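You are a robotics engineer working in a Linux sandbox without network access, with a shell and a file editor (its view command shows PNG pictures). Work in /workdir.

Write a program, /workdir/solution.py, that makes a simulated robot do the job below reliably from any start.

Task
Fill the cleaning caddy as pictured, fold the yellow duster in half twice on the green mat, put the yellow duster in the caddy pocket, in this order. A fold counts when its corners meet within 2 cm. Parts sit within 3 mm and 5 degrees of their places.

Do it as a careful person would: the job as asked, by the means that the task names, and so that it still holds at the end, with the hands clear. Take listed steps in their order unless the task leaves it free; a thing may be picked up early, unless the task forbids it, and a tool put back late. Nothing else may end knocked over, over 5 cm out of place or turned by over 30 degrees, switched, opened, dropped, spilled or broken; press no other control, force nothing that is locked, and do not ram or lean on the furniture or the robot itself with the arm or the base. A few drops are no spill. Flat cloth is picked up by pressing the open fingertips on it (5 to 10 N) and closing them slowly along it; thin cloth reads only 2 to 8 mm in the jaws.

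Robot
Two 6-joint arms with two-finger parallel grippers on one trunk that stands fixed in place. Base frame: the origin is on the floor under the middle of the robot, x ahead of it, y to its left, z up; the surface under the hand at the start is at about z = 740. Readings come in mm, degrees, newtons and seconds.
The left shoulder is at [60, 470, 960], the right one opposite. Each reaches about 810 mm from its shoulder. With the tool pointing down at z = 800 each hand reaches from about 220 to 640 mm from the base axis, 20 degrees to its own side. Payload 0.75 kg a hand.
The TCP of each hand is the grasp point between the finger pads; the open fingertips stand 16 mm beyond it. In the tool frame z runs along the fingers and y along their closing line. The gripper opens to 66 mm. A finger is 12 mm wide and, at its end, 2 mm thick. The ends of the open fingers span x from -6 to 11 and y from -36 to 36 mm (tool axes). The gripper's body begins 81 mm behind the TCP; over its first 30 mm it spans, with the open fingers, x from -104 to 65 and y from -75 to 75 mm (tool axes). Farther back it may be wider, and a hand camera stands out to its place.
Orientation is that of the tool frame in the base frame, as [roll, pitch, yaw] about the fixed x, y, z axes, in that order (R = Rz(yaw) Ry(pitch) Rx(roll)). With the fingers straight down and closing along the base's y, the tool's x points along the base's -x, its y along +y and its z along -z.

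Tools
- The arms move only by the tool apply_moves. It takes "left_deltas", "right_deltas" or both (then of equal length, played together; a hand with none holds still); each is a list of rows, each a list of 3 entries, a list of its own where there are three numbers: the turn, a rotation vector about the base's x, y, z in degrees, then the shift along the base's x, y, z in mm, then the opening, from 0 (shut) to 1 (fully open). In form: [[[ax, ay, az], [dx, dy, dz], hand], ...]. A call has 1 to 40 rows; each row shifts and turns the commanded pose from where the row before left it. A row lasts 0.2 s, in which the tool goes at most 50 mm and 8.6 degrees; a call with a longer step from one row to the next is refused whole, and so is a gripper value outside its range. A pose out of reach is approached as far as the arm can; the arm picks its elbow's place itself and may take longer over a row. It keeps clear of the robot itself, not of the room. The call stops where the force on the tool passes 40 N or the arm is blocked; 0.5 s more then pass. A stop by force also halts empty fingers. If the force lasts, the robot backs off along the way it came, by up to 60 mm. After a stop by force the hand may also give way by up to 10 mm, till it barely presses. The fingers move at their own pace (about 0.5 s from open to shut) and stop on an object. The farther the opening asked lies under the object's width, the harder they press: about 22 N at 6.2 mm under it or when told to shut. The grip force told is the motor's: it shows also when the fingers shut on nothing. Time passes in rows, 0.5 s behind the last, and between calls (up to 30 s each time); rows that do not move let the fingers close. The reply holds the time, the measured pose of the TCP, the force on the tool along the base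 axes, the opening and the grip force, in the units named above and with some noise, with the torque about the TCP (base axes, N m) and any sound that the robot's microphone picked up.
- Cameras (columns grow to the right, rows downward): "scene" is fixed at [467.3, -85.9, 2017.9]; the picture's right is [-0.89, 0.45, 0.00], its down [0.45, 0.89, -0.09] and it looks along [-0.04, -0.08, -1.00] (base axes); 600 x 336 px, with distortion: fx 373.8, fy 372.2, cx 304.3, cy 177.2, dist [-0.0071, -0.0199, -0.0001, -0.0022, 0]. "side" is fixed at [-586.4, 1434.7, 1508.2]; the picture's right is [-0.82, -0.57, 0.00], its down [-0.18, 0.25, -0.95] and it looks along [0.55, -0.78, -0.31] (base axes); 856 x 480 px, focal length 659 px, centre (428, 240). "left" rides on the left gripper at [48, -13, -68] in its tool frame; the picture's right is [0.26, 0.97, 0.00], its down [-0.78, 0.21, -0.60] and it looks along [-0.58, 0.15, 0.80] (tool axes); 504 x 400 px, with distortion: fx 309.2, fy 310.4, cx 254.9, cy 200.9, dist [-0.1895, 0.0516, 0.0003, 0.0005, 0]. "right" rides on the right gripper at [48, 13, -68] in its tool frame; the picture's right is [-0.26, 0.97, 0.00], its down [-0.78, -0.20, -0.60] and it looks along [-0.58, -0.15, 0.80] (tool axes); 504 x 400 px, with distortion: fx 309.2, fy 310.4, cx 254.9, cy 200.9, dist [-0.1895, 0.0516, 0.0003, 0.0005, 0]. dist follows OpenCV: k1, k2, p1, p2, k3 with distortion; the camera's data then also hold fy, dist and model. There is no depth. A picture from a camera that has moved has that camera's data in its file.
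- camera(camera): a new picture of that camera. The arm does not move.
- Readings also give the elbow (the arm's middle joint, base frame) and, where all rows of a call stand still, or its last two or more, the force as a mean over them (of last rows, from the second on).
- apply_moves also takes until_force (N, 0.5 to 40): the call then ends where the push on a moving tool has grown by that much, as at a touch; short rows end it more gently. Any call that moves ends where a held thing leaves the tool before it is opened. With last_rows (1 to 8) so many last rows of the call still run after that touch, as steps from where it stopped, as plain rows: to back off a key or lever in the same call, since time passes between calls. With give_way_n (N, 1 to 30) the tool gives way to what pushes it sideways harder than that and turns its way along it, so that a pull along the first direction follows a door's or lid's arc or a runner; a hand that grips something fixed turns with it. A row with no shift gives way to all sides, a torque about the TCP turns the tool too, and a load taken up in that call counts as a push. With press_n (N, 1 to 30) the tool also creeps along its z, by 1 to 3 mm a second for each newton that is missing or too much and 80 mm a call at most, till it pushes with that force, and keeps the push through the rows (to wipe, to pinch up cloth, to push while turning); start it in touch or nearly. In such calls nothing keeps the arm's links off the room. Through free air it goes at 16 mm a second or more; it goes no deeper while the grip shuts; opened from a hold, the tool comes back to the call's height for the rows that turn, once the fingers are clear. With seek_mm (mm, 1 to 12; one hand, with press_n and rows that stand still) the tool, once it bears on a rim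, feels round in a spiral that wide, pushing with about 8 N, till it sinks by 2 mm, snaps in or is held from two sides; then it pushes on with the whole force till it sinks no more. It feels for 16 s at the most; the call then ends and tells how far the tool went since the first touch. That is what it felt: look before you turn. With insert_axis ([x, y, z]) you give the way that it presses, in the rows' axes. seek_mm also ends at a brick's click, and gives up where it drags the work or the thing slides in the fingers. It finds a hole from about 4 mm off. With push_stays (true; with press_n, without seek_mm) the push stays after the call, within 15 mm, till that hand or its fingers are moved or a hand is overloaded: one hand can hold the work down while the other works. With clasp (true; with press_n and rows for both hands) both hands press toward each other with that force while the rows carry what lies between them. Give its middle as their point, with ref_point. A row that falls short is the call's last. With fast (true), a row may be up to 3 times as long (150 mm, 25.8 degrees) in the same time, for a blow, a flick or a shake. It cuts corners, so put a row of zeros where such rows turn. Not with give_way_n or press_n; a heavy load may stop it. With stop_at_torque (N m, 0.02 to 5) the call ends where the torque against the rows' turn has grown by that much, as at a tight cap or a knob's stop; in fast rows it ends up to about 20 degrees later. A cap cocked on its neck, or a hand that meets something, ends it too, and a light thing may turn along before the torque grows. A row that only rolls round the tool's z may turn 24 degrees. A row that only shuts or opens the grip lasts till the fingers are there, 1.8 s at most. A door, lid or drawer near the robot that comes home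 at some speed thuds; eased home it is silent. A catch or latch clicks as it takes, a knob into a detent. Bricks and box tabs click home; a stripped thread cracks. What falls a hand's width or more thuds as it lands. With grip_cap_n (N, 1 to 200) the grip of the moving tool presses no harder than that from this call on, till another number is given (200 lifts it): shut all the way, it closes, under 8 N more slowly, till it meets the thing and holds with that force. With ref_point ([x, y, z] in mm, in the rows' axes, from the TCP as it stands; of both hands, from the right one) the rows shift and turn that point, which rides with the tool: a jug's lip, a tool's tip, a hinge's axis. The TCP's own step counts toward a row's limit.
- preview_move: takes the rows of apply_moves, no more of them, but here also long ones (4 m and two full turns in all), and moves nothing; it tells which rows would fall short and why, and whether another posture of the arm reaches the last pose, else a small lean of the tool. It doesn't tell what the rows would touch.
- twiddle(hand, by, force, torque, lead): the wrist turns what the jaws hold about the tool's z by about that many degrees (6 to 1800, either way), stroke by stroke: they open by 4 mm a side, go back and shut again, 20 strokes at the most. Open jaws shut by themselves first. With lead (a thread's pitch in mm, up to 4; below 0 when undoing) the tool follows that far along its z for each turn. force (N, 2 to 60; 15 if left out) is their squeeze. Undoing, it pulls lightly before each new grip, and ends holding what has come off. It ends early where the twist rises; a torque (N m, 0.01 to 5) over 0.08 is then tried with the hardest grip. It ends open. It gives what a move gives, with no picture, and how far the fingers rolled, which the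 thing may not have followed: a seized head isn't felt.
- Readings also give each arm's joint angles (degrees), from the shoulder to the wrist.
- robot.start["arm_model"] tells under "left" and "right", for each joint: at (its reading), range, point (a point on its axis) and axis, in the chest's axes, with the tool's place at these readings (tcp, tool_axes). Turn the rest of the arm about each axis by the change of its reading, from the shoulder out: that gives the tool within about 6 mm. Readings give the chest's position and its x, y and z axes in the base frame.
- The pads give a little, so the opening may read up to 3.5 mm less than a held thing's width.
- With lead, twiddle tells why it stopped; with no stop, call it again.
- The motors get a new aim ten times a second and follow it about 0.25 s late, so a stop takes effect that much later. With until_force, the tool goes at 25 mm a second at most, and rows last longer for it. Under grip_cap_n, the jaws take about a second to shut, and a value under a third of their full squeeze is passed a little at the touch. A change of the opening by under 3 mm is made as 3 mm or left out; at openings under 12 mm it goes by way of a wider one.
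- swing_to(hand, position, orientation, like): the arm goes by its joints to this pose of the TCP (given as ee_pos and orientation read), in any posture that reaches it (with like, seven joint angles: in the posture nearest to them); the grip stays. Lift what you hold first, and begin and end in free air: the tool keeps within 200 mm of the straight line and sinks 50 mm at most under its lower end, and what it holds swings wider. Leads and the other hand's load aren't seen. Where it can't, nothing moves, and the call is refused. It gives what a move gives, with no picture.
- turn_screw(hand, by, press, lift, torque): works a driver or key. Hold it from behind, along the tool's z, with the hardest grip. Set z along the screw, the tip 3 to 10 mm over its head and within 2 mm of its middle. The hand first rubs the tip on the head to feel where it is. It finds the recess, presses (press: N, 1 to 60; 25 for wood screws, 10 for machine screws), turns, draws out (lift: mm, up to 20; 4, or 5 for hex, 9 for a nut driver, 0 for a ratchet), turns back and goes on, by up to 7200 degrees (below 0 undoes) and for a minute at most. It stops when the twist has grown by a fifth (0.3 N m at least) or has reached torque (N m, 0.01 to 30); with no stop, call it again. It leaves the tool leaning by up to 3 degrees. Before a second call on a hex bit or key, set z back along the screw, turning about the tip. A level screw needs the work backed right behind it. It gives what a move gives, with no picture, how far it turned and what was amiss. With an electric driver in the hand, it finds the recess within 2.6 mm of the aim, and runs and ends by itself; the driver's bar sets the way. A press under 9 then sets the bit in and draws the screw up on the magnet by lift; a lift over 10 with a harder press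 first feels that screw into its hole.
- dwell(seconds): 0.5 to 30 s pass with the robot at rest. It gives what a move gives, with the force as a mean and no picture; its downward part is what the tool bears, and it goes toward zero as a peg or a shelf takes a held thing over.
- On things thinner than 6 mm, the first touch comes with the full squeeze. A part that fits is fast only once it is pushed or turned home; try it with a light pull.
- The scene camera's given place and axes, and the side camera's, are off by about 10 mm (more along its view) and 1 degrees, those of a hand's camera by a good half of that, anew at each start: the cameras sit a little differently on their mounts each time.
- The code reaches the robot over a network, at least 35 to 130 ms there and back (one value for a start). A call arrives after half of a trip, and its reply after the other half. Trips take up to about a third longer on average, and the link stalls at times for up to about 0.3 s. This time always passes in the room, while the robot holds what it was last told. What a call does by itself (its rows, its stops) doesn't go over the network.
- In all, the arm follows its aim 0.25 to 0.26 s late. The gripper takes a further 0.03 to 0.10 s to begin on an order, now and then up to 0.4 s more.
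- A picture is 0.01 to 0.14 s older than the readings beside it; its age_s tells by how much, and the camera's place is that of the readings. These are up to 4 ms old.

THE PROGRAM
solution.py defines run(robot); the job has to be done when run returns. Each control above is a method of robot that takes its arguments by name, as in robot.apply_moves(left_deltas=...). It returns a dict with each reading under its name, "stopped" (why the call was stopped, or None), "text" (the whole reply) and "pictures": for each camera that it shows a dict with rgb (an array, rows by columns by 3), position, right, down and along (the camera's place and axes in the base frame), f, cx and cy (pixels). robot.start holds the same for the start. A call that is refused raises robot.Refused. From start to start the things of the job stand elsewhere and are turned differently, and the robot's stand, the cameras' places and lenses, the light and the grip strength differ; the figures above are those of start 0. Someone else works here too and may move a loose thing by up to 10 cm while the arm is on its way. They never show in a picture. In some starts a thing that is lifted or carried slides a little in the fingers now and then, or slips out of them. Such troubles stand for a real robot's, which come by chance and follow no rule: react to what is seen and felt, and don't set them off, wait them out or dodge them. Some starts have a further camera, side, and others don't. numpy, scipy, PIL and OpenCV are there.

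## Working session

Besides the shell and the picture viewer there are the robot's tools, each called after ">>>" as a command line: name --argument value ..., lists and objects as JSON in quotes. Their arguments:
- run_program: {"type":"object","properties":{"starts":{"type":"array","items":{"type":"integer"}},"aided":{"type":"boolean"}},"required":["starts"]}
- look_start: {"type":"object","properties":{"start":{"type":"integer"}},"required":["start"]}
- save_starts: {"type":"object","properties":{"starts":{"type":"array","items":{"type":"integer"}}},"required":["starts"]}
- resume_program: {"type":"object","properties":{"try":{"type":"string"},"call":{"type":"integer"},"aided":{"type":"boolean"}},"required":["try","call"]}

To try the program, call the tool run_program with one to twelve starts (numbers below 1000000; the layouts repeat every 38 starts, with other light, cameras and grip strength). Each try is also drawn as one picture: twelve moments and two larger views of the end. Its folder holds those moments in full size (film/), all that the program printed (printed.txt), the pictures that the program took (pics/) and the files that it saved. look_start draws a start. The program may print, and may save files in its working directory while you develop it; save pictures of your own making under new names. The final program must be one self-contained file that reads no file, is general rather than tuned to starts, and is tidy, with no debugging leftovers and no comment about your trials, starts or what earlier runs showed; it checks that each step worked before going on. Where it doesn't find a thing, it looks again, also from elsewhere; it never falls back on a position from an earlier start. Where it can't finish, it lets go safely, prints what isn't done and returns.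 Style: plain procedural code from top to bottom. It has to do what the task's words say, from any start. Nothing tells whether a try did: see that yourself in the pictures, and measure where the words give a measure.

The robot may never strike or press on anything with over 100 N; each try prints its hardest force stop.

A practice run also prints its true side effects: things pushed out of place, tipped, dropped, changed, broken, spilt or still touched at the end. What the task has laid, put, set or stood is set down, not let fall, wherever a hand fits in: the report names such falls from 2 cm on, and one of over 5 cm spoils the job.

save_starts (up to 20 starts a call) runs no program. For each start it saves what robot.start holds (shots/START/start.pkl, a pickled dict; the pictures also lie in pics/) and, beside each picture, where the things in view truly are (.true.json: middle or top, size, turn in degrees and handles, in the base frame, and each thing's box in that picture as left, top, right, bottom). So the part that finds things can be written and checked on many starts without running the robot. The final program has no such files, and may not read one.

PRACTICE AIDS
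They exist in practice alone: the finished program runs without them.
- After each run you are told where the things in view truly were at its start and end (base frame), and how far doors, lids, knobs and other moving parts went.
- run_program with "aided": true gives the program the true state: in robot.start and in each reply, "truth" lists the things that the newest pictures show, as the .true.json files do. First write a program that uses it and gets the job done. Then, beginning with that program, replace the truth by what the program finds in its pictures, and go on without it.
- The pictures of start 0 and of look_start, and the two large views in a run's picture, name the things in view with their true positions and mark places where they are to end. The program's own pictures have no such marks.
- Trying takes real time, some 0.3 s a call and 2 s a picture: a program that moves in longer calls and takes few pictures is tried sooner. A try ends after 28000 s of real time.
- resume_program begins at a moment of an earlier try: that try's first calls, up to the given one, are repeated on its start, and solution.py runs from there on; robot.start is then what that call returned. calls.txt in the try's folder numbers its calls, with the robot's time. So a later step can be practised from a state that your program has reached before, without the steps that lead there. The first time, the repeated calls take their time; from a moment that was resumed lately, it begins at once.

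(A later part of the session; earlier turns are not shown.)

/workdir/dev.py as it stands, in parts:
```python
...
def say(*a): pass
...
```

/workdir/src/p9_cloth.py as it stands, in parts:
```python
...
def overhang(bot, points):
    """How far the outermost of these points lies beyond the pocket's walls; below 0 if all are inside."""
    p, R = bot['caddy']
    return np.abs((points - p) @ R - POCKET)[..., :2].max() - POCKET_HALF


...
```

>>> run_program --starts '[168,155,162,154,170,175,2,1,9,19,22,7]' --aided true

```text
start 168: the program ran to its end; ended at 172 s after 52 calls; force stops 0; side effects: none; picture: runs/064_start168/film.png
truly, at the start (base frame, mm): cleaning caddy middle [643.0, -500.0, 753.0], turned 93.0 degrees; contact spray can middle [596.0, 102.0, 792.0], turned -62.0 degrees; key polish bottle middle [652.0, 298.0, 788.0], turned 128.0 degrees; swab tube middle [688.0, 204.0, 782.0], turned -22.0 degrees; key brush middle [485.0, 140.0, 786.0], turned -177.0 degrees; head cleaner bottle middle [680.0, 138.0, 775.0], turned 133.0 degrees; fader grease pot middle [395.0, 326.0, 763.0], turned 31.0 degrees; dust blower middle [574.0, 210.0, 794.0], turned -172.0 degrees; cleaning cassette box middle [422.0, 219.0, 773.0], turned -88.0 degrees; screen wipes pack middle [417.0, 117.0, 770.0], turned 65.0 degrees; yellow duster middle [511.0, -136.0, 743.0], its own corners [[354.0, -2.0, 743.0], [376.0, -282.0, 744.0], [659.0, -265.0, 743.0], [637.0, 15.0, 743.0]], 100% lying open; green mat top [510.0, -135.0, 742.0], turned -90.0 degrees; caddy pocket top [716.0, -496.0, 746.0], turned 93.0 degrees; yellow patch plug middle [393.0, 584.0, 745.0], turned -177.0 degrees; yellow patch plug middle [437.0, 584.0,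 745.0], turned -176.0 degrees; modular synth middle [540.0, 755.0, 772.0], turned -90.0 degrees
truly, at the end (base frame, mm): cleaning caddy middle [643.0, -500.0, 753.0], turned 93.0 degrees; contact spray can middle [596.0, 102.0, 792.0], turned -62.0 degrees; key polish bottle middle [652.0, 298.0, 788.0], turned 128.0 degrees; swab tube middle [688.0, 204.0, 782.0], turned -22.0 degrees; key brush middle [485.0, 140.0, 786.0], turned -177.0 degrees; head cleaner bottle middle [680.0, 138.0, 775.0], turned 133.0 degrees; fader grease pot middle [395.0, 326.0, 763.0], turned 31.0 degrees; dust blower middle [574.0, 210.0, 794.0], turned -172.0 degrees; cleaning cassette box middle [422.0, 219.0, 773.0], turned -88.0 degrees; screen wipes pack middle [417.0, 117.0, 770.0], turned 65.0 degrees; yellow duster middle [735.0, -493.0, 755.0], its own corners [[664.0, -440.0, 747.0], [649.0, -453.0, 749.0], [648.0, -455.0, 747.0], [654.0, -458.0, 747.0]], 27% lying open; green mat top [510.0, -135.0, 742.0], turned -90.0 degrees; caddy pocket top [716.0, -496.0, 746.0], turned 93.0 degrees; yellow patch plug middle [393.0, 584.0, 745.0], turned -177.0 degrees; yellow patch plug middle [437.0, 584.0, 745.0], turned -176.0 degrees; yellow patch lead middle [415.0, 487.0, 742.0]
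Mishap: the duster does not lie neatly in the pocket

start 155: the program ran to its end; ended at 171 s after 50 calls; force stops 0; side effects: none; picture: runs/064_start155/film.png
truly, at the start (base frame, mm): cleaning caddy middle [472.0, -455.0, 753.0], turned 103.0 degrees; contact spray can middle [559.0, 207.0, 792.0], turned -19.0 degrees; key polish bottle middle [347.0, 202.0, 788.0], turned 78.0 degrees; swab tube middle [651.0, 319.0, 782.0], turned 174.0 degrees; key brush middle [601.0, 141.0, 786.0], turned 38.0 degrees; head cleaner bottle middle [280.0, 218.0, 775.0], turned 117.0 degrees; fader grease pot middle [336.0, 336.0, 763.0], turned -179.0 degrees; dust blower middle [642.0, 230.0, 794.0], turned -72.0 degrees; cleaning cassette box middle [528.0, 308.0, 773.0], turned -57.0 degrees; screen wipes pack middle [411.0, 190.0, 770.0], turned -113.0 degrees; yellow duster middle [470.0, -66.0, 743.0], its own corners [[320.0, 75.0, 743.0], [328.0, -206.0, 744.0], [612.0, -202.0, 743.0], [603.0, 79.0, 743.0]], 100% lying open; green mat top [460.0, -85.0, 742.0], turned -90.0 degrees; caddy pocket top [543.0, -438.0, 746.0], turned 103.0 degrees; caddy leaflet middle [738.0, -78.0, 873.0], turned -91.0 degrees
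truly, at the end (base frame, mm): cleaning caddy middle [472.0, -455.0, 753.0], turned 103.0 degrees; contact spray can middle [559.0, 207.0, 792.0], turned -19.0 degrees; key polish bottle middle [347.0, 202.0, 788.0], turned 78.0 degrees; swab tube middle [651.0, 319.0, 782.0], turned 174.0 degrees; key brush middle [601.0, 141.0, 786.0], turned 38.0 degrees; head cleaner bottle middle [280.0, 218.0, 775.0], turned 117.0 degrees; fader grease pot middle [336.0, 336.0, 763.0], turned -179.0 degrees; dust blower middle [642.0, 230.0, 794.0], turned -72.0 degrees; cleaning cassette box middle [528.0, 308.0, 773.0], turned -57.0 degrees; screen wipes pack middle [411.0, 190.0, 770.0], turned -113.0 degrees; yellow duster middle [564.0, -433.0, 753.0], its own corners [[493.0, -374.0, 747.0], [489.0, -379.0, 753.0], [486.0, -379.0, 750.0], [490.0, -380.0, 748.0]], 27% lying open; green mat top [460.0, -85.0, 742.0], turned -90.0 degrees; caddy pocket top [543.0, -438.0, 746.0], turned 103.0 degrees; yellow patch plug middle [343.0, 634.0, 745.0], turned -177.0 degrees; yellow patch plug middle [387.0, 634.0, 745.0], turned -176.0 degrees; yellow patch lead middle [365.0, 537.0, 742.0]

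start 162: the program ran to its end; ended at 168 s after 49 calls; force stops 0; side effects: none; picture: runs/064_start162/film.png
truly, at the start (base frame, mm): cleaning caddy middle [443.0, -311.0, 753.0], turned -96.0 degrees; contact spray can middle [368.0, 250.0, 792.0], turned 6.0 degrees; key polish bottle middle [639.0, 492.0, 788.0], turned -37.0 degrees; swab tube middle [292.0, 253.0, 782.0], turned 145.0 degrees; key brush middle [758.0, 355.0, 786.0], turned -107.0 degrees; head cleaner bottle middle [435.0, 260.0, 775.0], turned 7.0 degrees; fader grease pot middle [651.0, 317.0, 763.0], turned -16.0 degrees; dust blower middle [539.0, 456.0, 794.0], turned 82.0 degrees; cleaning cassette box middle [513.0, 307.0, 773.0], turned -86.0 degrees; screen wipes pack middle [394.0, 375.0, 770.0], turned -65.0 degrees; yellow duster middle [479.0, 5.0, 743.0], its own corners [[324.0, 141.0, 743.0], [342.0, -139.0, 744.0], [625.0, -126.0, 743.0], [607.0, 154.0, 743.0]], 100% lying open; green mat top [460.0, 15.0, 742.0], turned -90.0 degrees; caddy pocket top [370.0, -304.0, 746.0], turned -96.0 degrees; yellow patch plug middle [343.0, 734.0, 745.0], turned -177.0 degrees; yellow patch plug middle [387.0, 734.0, 745.0], turned -176.0 degrees; yellow patch lead middle [365.0, 637.0, 742.0]
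truly, at the end (base frame, mm): cleaning caddy middle [443.0, -311.0, 753.0], turned -96.0 degrees; contact spray can middle [368.0, 250.0, 792.0], turned 6.0 degrees; key polish bottle middle [639.0, 492.0, 788.0], turned -37.0 degrees; swab tube middle [292.0, 253.0, 782.0], turned 145.0 degrees; key brush middle [758.0, 355.0, 786.0], turned -107.0 degrees; head cleaner bottle middle [435.0, 260.0, 775.0], turned 7.0 degrees; fader grease pot middle [651.0, 317.0, 763.0], turned -16.0 degrees; dust blower middle [539.0, 456.0, 794.0], turned 82.0 degrees; cleaning cassette box middle [513.0, 307.0, 773.0], turned -86.0 degrees; screen wipes pack middle [394.0, 375.0, 770.0], turned -65.0 degrees; yellow duster middle [375.0, -303.0, 754.0], its own corners [[327.0, -227.0, 747.0], [317.0, -231.0, 751.0], [312.0, -231.0, 748.0], [316.0, -237.0, 747.0]], 26% lying open; green mat top [460.0, 15.0, 742.0], turned -90.0 degrees; caddy pocket top [370.0, -304.0, 746.0], turned -96.0 degrees; yellow patch lead middle [365.0, 637.0, 742.0]; yellow patch plug middle [343.0, 734.0, 745.0], turned -177.0 degrees; yellow patch plug middle [387.0, 734.0, 745.0], turned -176.0 degrees

start 154: the program ran to its end; ended at 166 s after 50 calls; force stops 0; side effects: none; picture: runs/064_start154/film.png
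truly, at the start (base frame, mm): cleaning caddy middle [475.0, -413.0, 753.0], turned 97.0 degrees; contact spray can middle [777.0, 230.0, 792.0], turned 134.0 degrees; key polish bottle middle [531.0, 404.0, 788.0], turned -45.0 degrees; swab tube middle [747.0, 389.0, 782.0], turned 0.0 degrees; key brush middle [536.0, 268.0, 786.0], turned 174.0 degrees; head cleaner bottle middle [594.0, 229.0, 775.0], turned -6.0 degrees; fader grease pot middle [611.0, 324.0, 763.0], turned 71.0 degrees; dust blower middle [357.0, 399.0, 794.0], turned 70.0 degrees; cleaning cassette box middle [460.0, 236.0, 773.0], turned -110.0 degrees; screen wipes pack middle [439.0, 324.0, 770.0], turned 158.0 degrees; yellow duster middle [511.0, -36.0, 743.0], its own corners [[354.0, 98.0, 743.0], [376.0, -182.0, 744.0], [659.0, -165.0, 743.0], [637.0, 115.0, 743.0]], 100% lying open; green mat top [510.0, -35.0, 742.0], turned -90.0 degrees; caddy pocket top [548.0, -404.0, 746.0], turned 97.0 degrees; yellow patch plug middle [393.0, 684.0, 745.0], turned -177.0 degrees; yellow patch plug middle [437.0, 684.0, 745.0], turned -176.0 degrees; yellow patch lead middle [415.0, 587.0, 742.0]
truly, at the end (base frame, mm): cleaning caddy middle [475.0, -413.0, 753.0], turned 97.0 degrees; contact spray can middle [777.0, 230.0, 792.0], turned 134.0 degrees; key polish bottle middle [531.0, 404.0, 788.0], turned -45.0 degrees; swab tube middle [747.0, 389.0, 782.0], turned 0.0 degrees; key brush middle [536.0, 268.0, 786.0], turned 174.0 degrees; head cleaner bottle middle [594.0, 229.0, 775.0], turned -6.0 degrees; fader grease pot middle [611.0, 324.0, 763.0], turned 71.0 degrees; dust blower middle [357.0, 399.0, 794.0], turned 70.0 degrees; cleaning cassette box middle [460.0, 236.0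, 773.0], turned -110.0 degrees; screen wipes pack middle [439.0, 324.0, 770.0], turned 158.0 degrees; yellow duster middle [565.0, -400.0, 754.0], its own corners [[513.0, -336.0, 747.0], [496.0, -338.0, 758.0], [492.0, -339.0, 752.0], [497.0, -345.0, 752.0]], 27% lying open; green mat top [510.0, -35.0, 742.0], turned -90.0 degrees; caddy pocket top [548.0, -404.0, 746.0], turned 97.0 degrees; yellow patch plug middle [393.0, 684.0, 745.0], turned -177.0 degrees; yellow patch lead middle [415.0, 587.0, 742.0]; yellow patch plug middle [437.0, 684.0, 745.0], turned -176.0 degrees

start 170: the program ran to its end; ended at 164 s after 48 calls; force stops 0; side effects: none; picture: runs/064_start170/film.png
truly, at the start (base frame, mm): cleaning caddy middle [494.0, -403.0, 754.0], turned -173.0 degrees; contact spray can middle [699.0, 207.0, 792.0], turned -84.0 degrees; key polish bottle middle [694.0, 271.0, 788.0], turned -34.0 degrees; swab tube middle [631.0, 362.0, 782.0], turned -159.0 degrees; key brush middle [514.0, 349.0, 786.0], turned -107.0 degrees; head cleaner bottle middle [459.0, 350.0, 775.0], turned -42.0 degrees; fader grease pot middle [371.0, 222.0, 763.0], turned 136.0 degrees; dust blower middle [486.0, 217.0, 794.0], turned -28.0 degrees; cleaning cassette box middle [312.0, 327.0, 773.0], turned -48.0 degrees; screen wipes pack middle [600.0, 292.0, 770.0], turned 99.0 degrees; yellow duster middle [461.0, -36.0, 743.0], its own corners [[304.0, 98.0, 743.0], [326.0, -182.0, 744.0], [609.0, -165.0, 743.0], [587.0, 115.0, 743.0]], 100% lying open; green mat top [460.0, -35.0, 742.0], turned -90.0 degrees; caddy pocket top [485.0, -330.0, 747.0], turned -173.0 degrees; caddy leaflet middle [745.0, -44.0, 873.0], turned -91.0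 degrees; orange patch lead middle [455.0, 512.0, 742.0]; purple patch lead middle [545.0, 512.0, 742.0]
truly, at the end (base frame, mm): cleaning caddy middle [494.0, -403.0, 754.0], turned -173.0 degrees; contact spray can middle [699.0, 207.0, 792.0], turned -84.0 degrees; key polish bottle middle [694.0, 271.0, 788.0], turned -34.0 degrees; swab tube middle [631.0, 362.0, 782.0], turned -159.0 degrees; key brush middle [514.0, 349.0, 786.0], turned -107.0 degrees; head cleaner bottle middle [459.0, 350.0, 775.0], turned -42.0 degrees; fader grease pot middle [371.0, 222.0, 763.0], turned 136.0 degrees; dust blower middle [486.0, 217.0, 794.0], turned -28.0 degrees; cleaning cassette box middle [312.0, 327.0, 773.0], turned -48.0 degrees; screen wipes pack middle [600.0, 292.0, 770.0], turned 99.0 degrees; yellow duster middle [500.0, -343.0, 762.0], its own corners [[454.0, -354.0, 748.0], [427.0, -279.0, 753.0], [426.0, -278.0, 750.0], [429.0, -283.0, 749.0]], 24% lying open; green mat top [460.0, -35.0, 742.0], turned -90.0 degrees; caddy pocket top [485.0, -330.0, 747.0], turned -173.0 degrees; yellow patch plug middle [343.0, 684.0, 745.0], turned -177.0 degrees; yellow patch lead middle [365.0, 587.0, 742.0]; yellow patch plug middle [387.0, 684.0, 745.0], turned -176.0 degrees

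start 175: the program ran to its end; ended at 174 s after 51 calls; force stops 0; side effects: none; picture: runs/064_start175/film.png
truly, at the start (base frame, mm): cleaning caddy middle [445.0, -397.0, 753.0], turned -88.0 degrees; contact spray can middle [428.0, 225.0, 792.0], turned -55.0 degrees; key polish bottle middle [324.0, 210.0, 788.0], turned 58.0 degrees; swab tube middle [487.0, 259.0, 782.0], turned 95.0 degrees; key brush middle [703.0, 208.0, 786.0], turned 179.0 degrees; head cleaner bottle middle [582.0, 425.0, 775.0], turned -60.0 degrees; fader grease pot middle [584.0, 343.0, 763.0], turned -160.0 degrees; dust blower middle [583.0, 219.0, 794.0], turned -102.0 degrees; cleaning cassette box middle [376.0, 317.0, 773.0], turned -55.0 degrees; screen wipes pack middle [254.0, 311.0, 770.0], turned -109.0 degrees; yellow duster middle [406.0, -12.0, 743.0], its own corners [[254.0, 127.0, 743.0], [266.0, -154.0, 744.0], [550.0, -146.0, 743.0], [537.0, 135.0, 743.0]], 100% lying open; green mat top [410.0, -35.0, 742.0], turned -90.0 degrees; caddy pocket top [371.0, -400.0, 746.0], turned -88.0 degrees; caddy leaflet middle [694.0, -47.0, 873.0], turned -91.0 degrees; orange patch lead middle [405.0, 512.0, 742.0]
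truly, at the end (base frame, mm): cleaning caddy middle [445.0, -397.0, 753.0], turned -88.0 degrees; contact spray can middle [428.0, 225.0, 792.0], turned -55.0 degrees; key polish bottle middle [324.0, 210.0, 788.0], turned 58.0 degrees; swab tube middle [487.0, 259.0, 782.0], turned 95.0 degrees; key brush middle [703.0, 208.0, 786.0], turned 179.0 degrees; head cleaner bottle middle [582.0, 425.0, 775.0], turned -60.0 degrees; fader grease pot middle [584.0, 343.0, 763.0], turned -160.0 degrees; dust blower middle [583.0, 219.0, 794.0], turned -102.0 degrees; cleaning cassette box middle [376.0, 317.0, 773.0], turned -55.0 degrees; screen wipes pack middle [254.0, 311.0, 770.0], turned -109.0 degrees; yellow duster middle [387.0, -397.0, 754.0], its own corners [[324.0, -345.0, 748.0], [323.0, -334.0, 756.0], [317.0, -337.0, 753.0], [323.0, -338.0, 752.0]], 26% lying open; green mat top [410.0, -35.0, 742.0], turned -90.0 degrees; caddy pocket top [371.0, -400.0, 746.0], turned -88.0 degrees; yellow patch lead middle [315.0, 587.0, 742.0]; orange patch plug middle [383.0, 609.0, 745.0], turned -177.0 degrees; orange patch lead middle [405.0, 512.0, 742.0]

start 2: the program ran to its end; ended at 168 s after 49 calls; force stops 0; side effects: none; picture: runs/064_start2/film.png
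truly, at the start (base frame, mm): cleaning caddy middle [476.0, -413.0, 753.0], turned 97.0 degrees; contact spray can middle [777.0, 230.0, 792.0], turned 134.0 degrees; key polish bottle middle [531.0, 404.0, 788.0], turned -45.0 degrees; swab tube middle [747.0, 389.0, 782.0], turned 0.0 degrees; key brush middle [536.0, 268.0, 786.0], turned 174.0 degrees; head cleaner bottle middle [593.0, 230.0, 775.0], turned -6.0 degrees; fader grease pot middle [611.0, 324.0, 763.0], turned 71.0 degrees; dust blower middle [357.0, 399.0, 794.0], turned 70.0 degrees; cleaning cassette box middle [460.0, 236.0, 773.0], turned -110.0 degrees; screen wipes pack middle [439.0, 324.0, 770.0], turned 158.0 degrees; yellow duster middle [511.0, -36.0, 743.0], its own corners [[354.0, 98.0, 743.0], [376.0, -182.0, 744.0], [659.0, -165.0, 743.0], [637.0, 115.0, 743.0]], 100% lying open; green mat top [510.0, -35.0, 742.0], turned -90.0 degrees; caddy pocket top [548.0, -403.0, 746.0], turned 97.0 degrees; yellow patch plug middle [393.0, 684.0, 745.0], turned -177.0 degrees; yellow patch plug middle [437.0, 684.0, 745.0], turned -176.0 degrees; yellow patch lead middle [415.0, 587.0, 742.0]
truly, at the end (base frame, mm): cleaning caddy middle [476.0, -413.0, 753.0], turned 97.0 degrees; contact spray can middle [777.0, 230.0, 792.0], turned 134.0 degrees; key polish bottle middle [531.0, 404.0, 788.0], turned -45.0 degrees; swab tube middle [747.0, 389.0, 782.0], turned 0.0 degrees; key brush middle [536.0, 268.0, 786.0], turned 174.0 degrees; head cleaner bottle middle [593.0, 230.0, 775.0], turned -6.0 degrees; fader grease pot middle [611.0, 324.0, 763.0], turned 71.0 degrees; dust blower middle [357.0, 399.0, 794.0], turned 70.0 degrees; cleaning cassette box middle [460.0, 236.0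, 773.0], turned -110.0 degrees; screen wipes pack middle [439.0, 324.0, 770.0], turned 158.0 degrees; yellow duster middle [551.0, -405.0, 754.0], its own corners [[496.0, -351.0, 747.0], [488.0, -337.0, 753.0], [484.0, -337.0, 747.0], [490.0, -340.0, 747.0]], 26% lying open; green mat top [510.0, -35.0, 742.0], turned -90.0 degrees; caddy pocket top [548.0, -403.0, 746.0], turned 97.0 degrees; yellow patch plug middle [393.0, 684.0, 745.0], turned -177.0 degrees; yellow patch lead middle [415.0, 587.0, 742.0]; yellow patch plug middle [437.0, 684.0, 745.0], turned -176.0 degrees

start 1: the program ran to its end; ended at 168 s after 49 calls; force stops 0; side effects: none; picture: runs/064_start1/film.png
truly, at the start (base frame, mm): cleaning caddy middle [454.0, -427.0, 753.0], turned 91.0 degrees; contact spray can middle [535.0, 214.0, 792.0], turned -46.0 degrees; key polish bottle middle [466.0, 107.0, 788.0], turned 100.0 degrees; swab tube middle [693.0, 181.0, 782.0], turned 66.0 degrees; key brush middle [515.0, 309.0, 786.0], turned 68.0 degrees; head cleaner bottle middle [622.0, 248.0, 775.0], turned 74.0 degrees; fader grease pot middle [319.0, 132.0, 763.0], turned -145.0 degrees; dust blower middle [622.0, 160.0, 794.0], turned 43.0 degrees; cleaning cassette box middle [337.0, 254.0, 773.0], turned -65.0 degrees; screen wipes pack middle [390.0, 117.0, 770.0], turned 102.0 degrees; yellow duster middle [461.0, -136.0, 743.0], its own corners [[304.0, -2.0, 743.0], [326.0, -282.0, 744.0], [609.0, -265.0, 743.0], [587.0, 15.0, 743.0]], 100% lying open; green mat top [460.0, -135.0, 742.0], turned -90.0 degrees; caddy pocket top [527.0, -427.0, 746.0], turned 91.0 degrees; yellow patch plug middle [387.0, 584.0, 745.0], turned -176.0 degrees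; yellow patch plug middle [343.0, 584.0, 745.0], turned -177.0 degrees; modular synth middle [490.0, 755.0, 772.0], turned -90.0 degrees
truly, at the end (base frame, mm): cleaning caddy middle [454.0, -427.0, 753.0], turned 91.0 degrees; contact spray can middle [535.0, 214.0, 792.0], turned -46.0 degrees; key polish bottle middle [466.0, 107.0, 788.0], turned 100.0 degrees; swab tube middle [693.0, 181.0, 782.0], turned 66.0 degrees; key brush middle [515.0, 309.0, 786.0], turned 68.0 degrees; head cleaner bottle middle [622.0, 248.0, 775.0], turned 74.0 degrees; fader grease pot middle [319.0, 132.0, 763.0], turned -145.0 degrees; dust blower middle [622.0, 160.0, 794.0], turned 43.0 degrees; cleaning cassette box middle [337.0, 254.0, 773.0], turned -65.0 degrees; screen wipes pack middle [390.0, 117.0, 770.0], turned 102.0 degrees; yellow duster middle [546.0, -424.0, 752.0], its own corners [[494.0, -370.0, 747.0], [485.0, -356.0, 750.0], [477.0, -357.0, 748.0], [483.0, -359.0, 747.0]], 27% lying open; green mat top [460.0, -135.0, 742.0], turned -90.0 degrees; caddy pocket top [527.0, -427.0, 746.0], turned 91.0 degrees; yellow patch plug middle [343.0, 584.0, 745.0], turned -177.0 degrees; yellow patch plug middle [387.0, 584.0, 745.0], turned -176.0 degrees; yellow patch lead middle [365.0, 487.0, 742.0]

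start 9: the program ran to its end; ended at 166 s after 50 calls; force stops 0; side effects: none; picture: runs/064_start9/film.png
truly, at the start (base frame, mm): cleaning caddy middle [548.0, -442.0, 753.0], turned 100.0 degrees; contact spray can middle [321.0, 179.0, 792.0], turned 97.0 degrees; key polish bottle middle [556.0, 334.0, 788.0], turned 69.0 degrees; swab tube middle [721.0, 346.0, 782.0], turned -73.0 degrees; key brush middle [720.0, 283.0, 786.0], turned -155.0 degrees; head cleaner bottle middle [601.0, 258.0, 775.0], turned 149.0 degrees; fader grease pot middle [306.0, 303.0, 763.0], turned 7.0 degrees; dust blower middle [519.0, 171.0, 794.0], turned -111.0 degrees; cleaning cassette box middle [453.0, 266.0, 773.0], turned -44.0 degrees; screen wipes pack middle [298.0, 122.0, 771.0], turned -138.0 degrees; yellow duster middle [438.0, -76.0, 743.0], its own corners [[281.0, 58.0, 743.0], [303.0, -223.0, 744.0], [587.0, -204.0, 743.0], [564.0, 76.0, 743.0]], 100% lying open; green mat top [460.0, -85.0, 742.0], turned -90.0 degrees; caddy pocket top [621.0, -429.0, 746.0], turned 100.0 degrees; yellow patch plug middle [343.0, 634.0, 745.0], turned -177.0 degrees; yellow patch plug middle [387.0, 634.0, 745.0], turned -176.0 degrees; modular synth middle [490.0, 805.0, 772.0], turned -90.0 degrees
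truly, at the end (base frame, mm): cleaning caddy middle [548.0, -442.0, 753.0], turned 100.0 degrees; contact spray can middle [321.0, 179.0, 792.0], turned 97.0 degrees; key polish bottle middle [556.0, 334.0, 788.0], turned 69.0 degrees; swab tube middle [721.0, 346.0, 782.0], turned -73.0 degrees; key brush middle [720.0, 283.0, 786.0], turned -155.0 degrees; head cleaner bottle middle [601.0, 258.0, 775.0], turned 149.0 degrees; fader grease pot middle [306.0, 303.0, 763.0], turned 7.0 degrees; dust blower middle [519.0, 171.0, 794.0], turned -111.0 degrees; cleaning cassette box middle [453.0, 266.0, 773.0], turned -44.0 degrees; screen wipes pack middle [298.0, 122.0, 771.0], turned -138.0 degrees; yellow duster middle [624.0, -424.0, 753.0], its own corners [[565.0, -357.0, 747.0], [556.0, -360.0, 752.0], [549.0, -366.0, 747.0], [555.0, -370.0, 747.0]], 27% lying open; green mat top [460.0, -85.0, 742.0], turned -90.0 degrees; caddy pocket top [621.0, -429.0, 746.0], turned 100.0 degrees; yellow patch plug middle [343.0, 634.0, 745.0], turned -177.0 degrees; yellow patch plug middle [387.0, 634.0, 745.0], turned -176.0 degrees; yellow patch lead middle [365.0, 537.0, 742.0]

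start 19: the program ran to its end; ended at 171 s after 49 calls; force stops 0; side effects: none; picture: runs/064_start19/film.png
truly, at the start (base frame, mm): cleaning caddy middle [528.0, -528.0, 753.0], turned -82.0 degrees; contact spray can middle [281.0, 149.0, 792.0], turned 72.0 degrees; key polish bottle middle [514.0, 255.0, 788.0], turned 165.0 degrees; swab tube middle [446.0, 125.0, 782.0], turned 69.0 degrees; key brush middle [517.0, 108.0, 786.0], turned 135.0 degrees; head cleaner bottle middle [569.0, 129.0, 775.0], turned 9.0 degrees; fader grease pot middle [626.0, 246.0, 763.0], turned -4.0 degrees; dust blower middle [378.0, 120.0, 794.0], turned -99.0 degrees; cleaning cassette box middle [456.0, 211.0, 773.0], turned -86.0 degrees; screen wipes pack middle [404.0, 190.0, 770.0], turned -125.0 degrees; yellow duster middle [454.0, -145.0, 743.0], its own corners [[304.0, -3.0, 743.0], [311.0, -284.0, 744.0], [595.0, -282.0, 743.0], [588.0, -1.0, 743.0]], 100% lying open; green mat top [460.0, -135.0, 742.0], turned -90.0 degrees; caddy pocket top [455.0, -538.0, 746.0], turned -82.0 degrees; yellow patch plug middle [387.0, 584.0, 745.0], turned -176.0 degrees; yellow patch plug middle [343.0, 584.0, 745.0], turned -177.0 degrees; modular synth middle [490.0, 755.0, 772.0], turned -90.0 degrees
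truly, at the end (base frame, mm): cleaning caddy middle [528.0, -528.0, 753.0], turned -82.0 degrees; contact spray can middle [281.0, 149.0, 792.0], turned 72.0 degrees; key polish bottle middle [514.0, 255.0, 788.0], turned 165.0 degrees; swab tube middle [446.0, 125.0, 782.0], turned 69.0 degrees; key brush middle [517.0, 108.0, 786.0], turned 135.0 degrees; head cleaner bottle middle [569.0, 129.0, 775.0], turned 9.0 degrees; fader grease pot middle [626.0, 246.0, 763.0], turned -4.0 degrees; dust blower middle [378.0, 120.0, 794.0], turned -99.0 degrees; cleaning cassette box middle [456.0, 211.0, 773.0], turned -86.0 degrees; screen wipes pack middle [404.0, 190.0, 770.0], turned -125.0 degrees; yellow duster middle [473.0, -539.0, 753.0], its own corners [[406.0, -476.0, 747.0], [398.0, -484.0, 751.0], [395.0, -487.0, 747.0], [399.0, -489.0, 747.0]], 27% lying open; green mat top [460.0, -135.0, 742.0], turned -90.0 degrees; caddy pocket top [455.0, -538.0, 746.0], turned -82.0 degrees; yellow patch plug middle [343.0, 584.0, 745.0], turned -177.0 degrees; yellow patch plug middle [387.0, 584.0, 745.0], turned -176.0 degrees; yellow patch lead middle [365.0, 487.0, 742.0]

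start 22: the program ran to its end; ended at 175 s after 53 calls; force stops 0; side effects: none; picture: runs/064_start22/film.png
truly, at the start (base frame, mm): cleaning caddy middle [495.0, -355.0, 753.0], turned -76.0 degrees; contact spray can middle [596.0, 337.0, 792.0], turned 48.0 degrees; key polish bottle middle [492.0, 408.0, 788.0], turned -14.0 degrees; swab tube middle [599.0, 433.0, 782.0], turned 35.0 degrees; key brush middle [703.0, 279.0, 786.0], turned 42.0 degrees; head cleaner bottle middle [428.0, 326.0, 775.0], turned -176.0 degrees; fader grease pot middle [308.0, 259.0, 763.0], turned -23.0 degrees; dust blower middle [685.0, 468.0, 794.0], turned 156.0 degrees; cleaning cassette box middle [297.0, 394.0, 773.0], turned -74.0 degrees; screen wipes pack middle [517.0, 243.0, 770.0], turned -168.0 degrees; yellow duster middle [448.0, 44.0, 743.0], its own corners [[297.0, 185.0, 743.0], [307.0, -96.0, 744.0], [590.0, -92.0, 743.0], [581.0, 189.0, 743.0]], 100% lying open; green mat top [460.0, 15.0, 742.0], turned -90.0 degrees; caddy pocket top [423.0, -374.0, 746.0], turned -76.0 degrees; yellow patch plug middle [343.0, 734.0, 745.0], turned -177.0 degrees; yellow patch plug middle [387.0, 734.0, 745.0], turned -176.0 degrees; yellow patch lead middle [365.0, 637.0, 742.0]
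truly, at the end (base frame, mm): cleaning caddy middle [495.0, -355.0, 753.0], turned -76.0 degrees; contact spray can middle [596.0, 337.0, 792.0], turned 48.0 degrees; key polish bottle middle [492.0, 408.0, 788.0], turned -14.0 degrees; swab tube middle [599.0, 433.0, 782.0], turned 35.0 degrees; key brush middle [703.0, 279.0, 786.0], turned 42.0 degrees; head cleaner bottle middle [428.0, 326.0, 775.0], turned -176.0 degrees; fader grease pot middle [308.0, 259.0, 763.0], turned -23.0 degrees; dust blower middle [685.0, 468.0, 794.0], turned 156.0 degrees; cleaning cassette box middle [297.0, 394.0, 773.0], turned -74.0 degrees; screen wipes pack middle [517.0, 243.0, 770.0], turned -168.0 degrees; yellow duster middle [433.0, -372.0, 754.0], its own corners [[359.0, -319.0, 747.0], [352.0, -329.0, 751.0], [346.0, -330.0, 748.0], [351.0, -335.0, 747.0]], 26% lying open; green mat top [460.0, 15.0, 742.0], turned -90.0 degrees; caddy pocket top [423.0, -374.0, 746.0], turned -76.0 degrees; yellow patch lead middle [365.0, 637.0, 742.0]; yellow patch plug middle [343.0, 734.0, 745.0], turned -177.0 degrees; yellow patch plug middle [387.0, 734.0, 745.0], turned -176.0 degrees

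start 7: the program ran to its end; ended at 164 s after 49 calls; force stops 0; side effects: none; picture: runs/064_start7/film.png
truly, at the start (base frame, mm): cleaning caddy middle [473.0, -357.0, 753.0], turned -84.0 degrees; contact spray can middle [543.0, 362.0, 792.0], turned 81.0 degrees; key polish bottle middle [475.0, 301.0, 788.0], turned -53.0 degrees; swab tube middle [368.0, 369.0, 782.0], turned -47.0 degrees; key brush middle [684.0, 293.0, 786.0], turned 179.0 degrees; head cleaner bottle middle [593.0, 316.0, 775.0], turned 91.0 degrees; fader grease pot middle [294.0, 228.0, 763.0], turned -141.0 degrees; dust blower middle [317.0, 438.0, 794.0], turned -31.0 degrees; cleaning cassette box middle [452.0, 413.0, 773.0], turned -81.0 degrees; screen wipes pack middle [392.0, 285.0, 770.0], turned 8.0 degrees; yellow duster middle [481.0, 5.0, 743.0], its own corners [[325.0, 140.0, 743.0], [345.0, -140.0, 744.0], [628.0, -125.0, 743.0], [608.0, 155.0, 743.0]], 100% lying open; green mat top [460.0, 15.0, 742.0], turned -90.0 degrees; caddy pocket top [400.0, -365.0, 746.0], turned -84.0 degrees
truly, at the end (base frame, mm): cleaning caddy middle [473.0, -357.0, 753.0], turned -84.0 degrees; contact spray can middle [543.0, 362.0, 792.0], turned 81.0 degrees; key polish bottle middle [475.0, 301.0, 788.0], turned -53.0 degrees; swab tube middle [368.0, 369.0, 782.0], turned -47.0 degrees; key brush middle [684.0, 293.0, 786.0], turned 179.0 degrees; head cleaner bottle middle [593.0, 316.0, 775.0], turned 91.0 degrees; fader grease pot middle [294.0, 228.0, 763.0], turned -141.0 degrees; dust blower middle [317.0, 438.0, 794.0], turned -31.0 degrees; cleaning cassette box middle [452.0, 413.0, 773.0], turned -81.0 degrees; screen wipes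 pack middle [392.0, 285.0, 770.0], turned 8.0 degrees; yellow duster middle [415.0, -369.0, 754.0], its own corners [[370.0, -309.0, 754.0], [357.0, -298.0, 760.0], [352.0, -300.0, 757.0], [356.0, -302.0, 754.0]], 26% lying open; green mat top [460.0, 15.0, 742.0], turned -90.0 degrees; caddy pocket top [400.0, -365.0, 746.0], turned -84.0 degrees; yellow patch lead middle [365.0, 637.0, 742.0]; yellow patch plug middle [343.0, 734.0, 745.0], turned -177.0 degrees; yellow patch plug middle [387.0, 734.0, 745.0], turned -176.0 degrees
```

```bash
cd /workdir; cat > t_m.sh <<'EOF'
#!/bin/bash
for d in runs/${1}_*; do echo -n "${d##*start} "; grep -h 'cfg\|max\|under\|hang\|TROUBLE' $d/say.txt | sed 's/^\[[^]]*\] //;s/ overhang.*//' | grep -v '^R pairs' | tr -s ' ' | awk '!/^R \[/ || !n++' | tr '\n' ';' | cut -c1-300; echo; done | grep -v '^$' | sort -k3,3
EOF
chmod +x t_m.sh; ./t_m.sh 064; python3 t_lift.py 064
```

```text
162 cfg 0;R [ 8 11 3] [-5 1 -3] z749 max 12;under 1.00 [70. 92. 88. 87.] 7.6;hang [-1. 19. 14. 9.] 7.4;R3 [10 14 9] [-11 -6 -5] z751 max 16;
168 cfg 0;R [ 9 14 7] [-7 -4 -6] z749 max 15;under 0.89 [71. 91. 89. 87.] 6.4;hang [-23. -8. -11. -10.] 6.2;R3 [15 20 18] [-14 -9 -8] z749 max 22;TROUBLE the duster does not lie neatly in the pocket;
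170 cfg 0;R [ 8 12 5] [-6 -6 -8] z749 max 14;under 0.00 [ 1. 100. 101. 88.] 8.2;hang [-128. 26. 16. -8.] 3.9;R3 [11 13 12] [74 80 79] z753 max 81;
2 cfg 0;R [ 6 12 6] [-7 -3 -8] z749 max 13;under 1.00 [ 85. 110. 94. 82.] 4.4;hang [18. 33. 20. 17.] 4.2;R3 [ 6 12 8] [11 14 14] z753 max 18;
22 cfg 0;R [ 8 12 5] [-4 -1 -3] z749 max 12;under 1.00 [68. 88. 75. 75.] 8.3;hang [-4. 20. 8. 5.] 8.2;R3 [12 16 10] [-13 -7 -8] z751 max 18;
9 cfg 0;R [ 7 12 5] [-7 -7 -5] z749 max 14;under 1.00 [70. 78. 74. 74.] 6.7;hang [-4. 6. 2. 1.] 6.7;R3 [11 16 9] [-12 -8 -3] z752 max 18;
1 cfg 1;R [ 7 13 5] [-5 -3 -5] z749 max 13;under 0.96 [73. 85. 86. 81.] 7.6;hang [ 1. 18. 17. 12.] 7.3;R3 [11 17 9] [11 13 14] z750 max 21;
154 cfg 1;R [ 8 13 7] [-5 2 -1] z749 max 13;under 1.00 [73. 82. 77. 77.] 6.2;hang [ 1. 15. 9. 6.] 6.2;R3 [16 21 17] [-8 -2 -1] z758 max 22;
155 cfg 1;R [3 9 2] [2 3 1] z749 max 9;under 1.00 [72. 84. 83. 80.] 8.6;hang [ 1. 16. 16. 11.] 7.3;R3 [4 8 5] [-5 -4 -4] z753 max 9;
175 cfg 1;R [ 6 11 4] [-4 0 -4] z749 max 11;under 1.00 [72. 77. 71. 73.] 6.3;hang [-1. 4. -1. 0.] 6.3;R3 [1 7 0] [ 7 8 11] z756 max 14;
19 cfg 1;R [4 9 2] [-4 -3 -1] z749 max 10;under 1.00 [70. 90. 88. 84.] 7.0;hang [ 2. 21. 17. 15.] 7.0;R3 [ 9 12 9] [-12 -9 -7] z751 max 16;
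7 cfg 1;R [4 9 4] [-1 -2 -4] z750 max 10;under 1.00 [ 75. 105. 101. 85.] 5.1;hang [ 5. 32. 26. 12.] 5.1;R3 [15 19 14] [ 6 7 10] z760 max 20;
```

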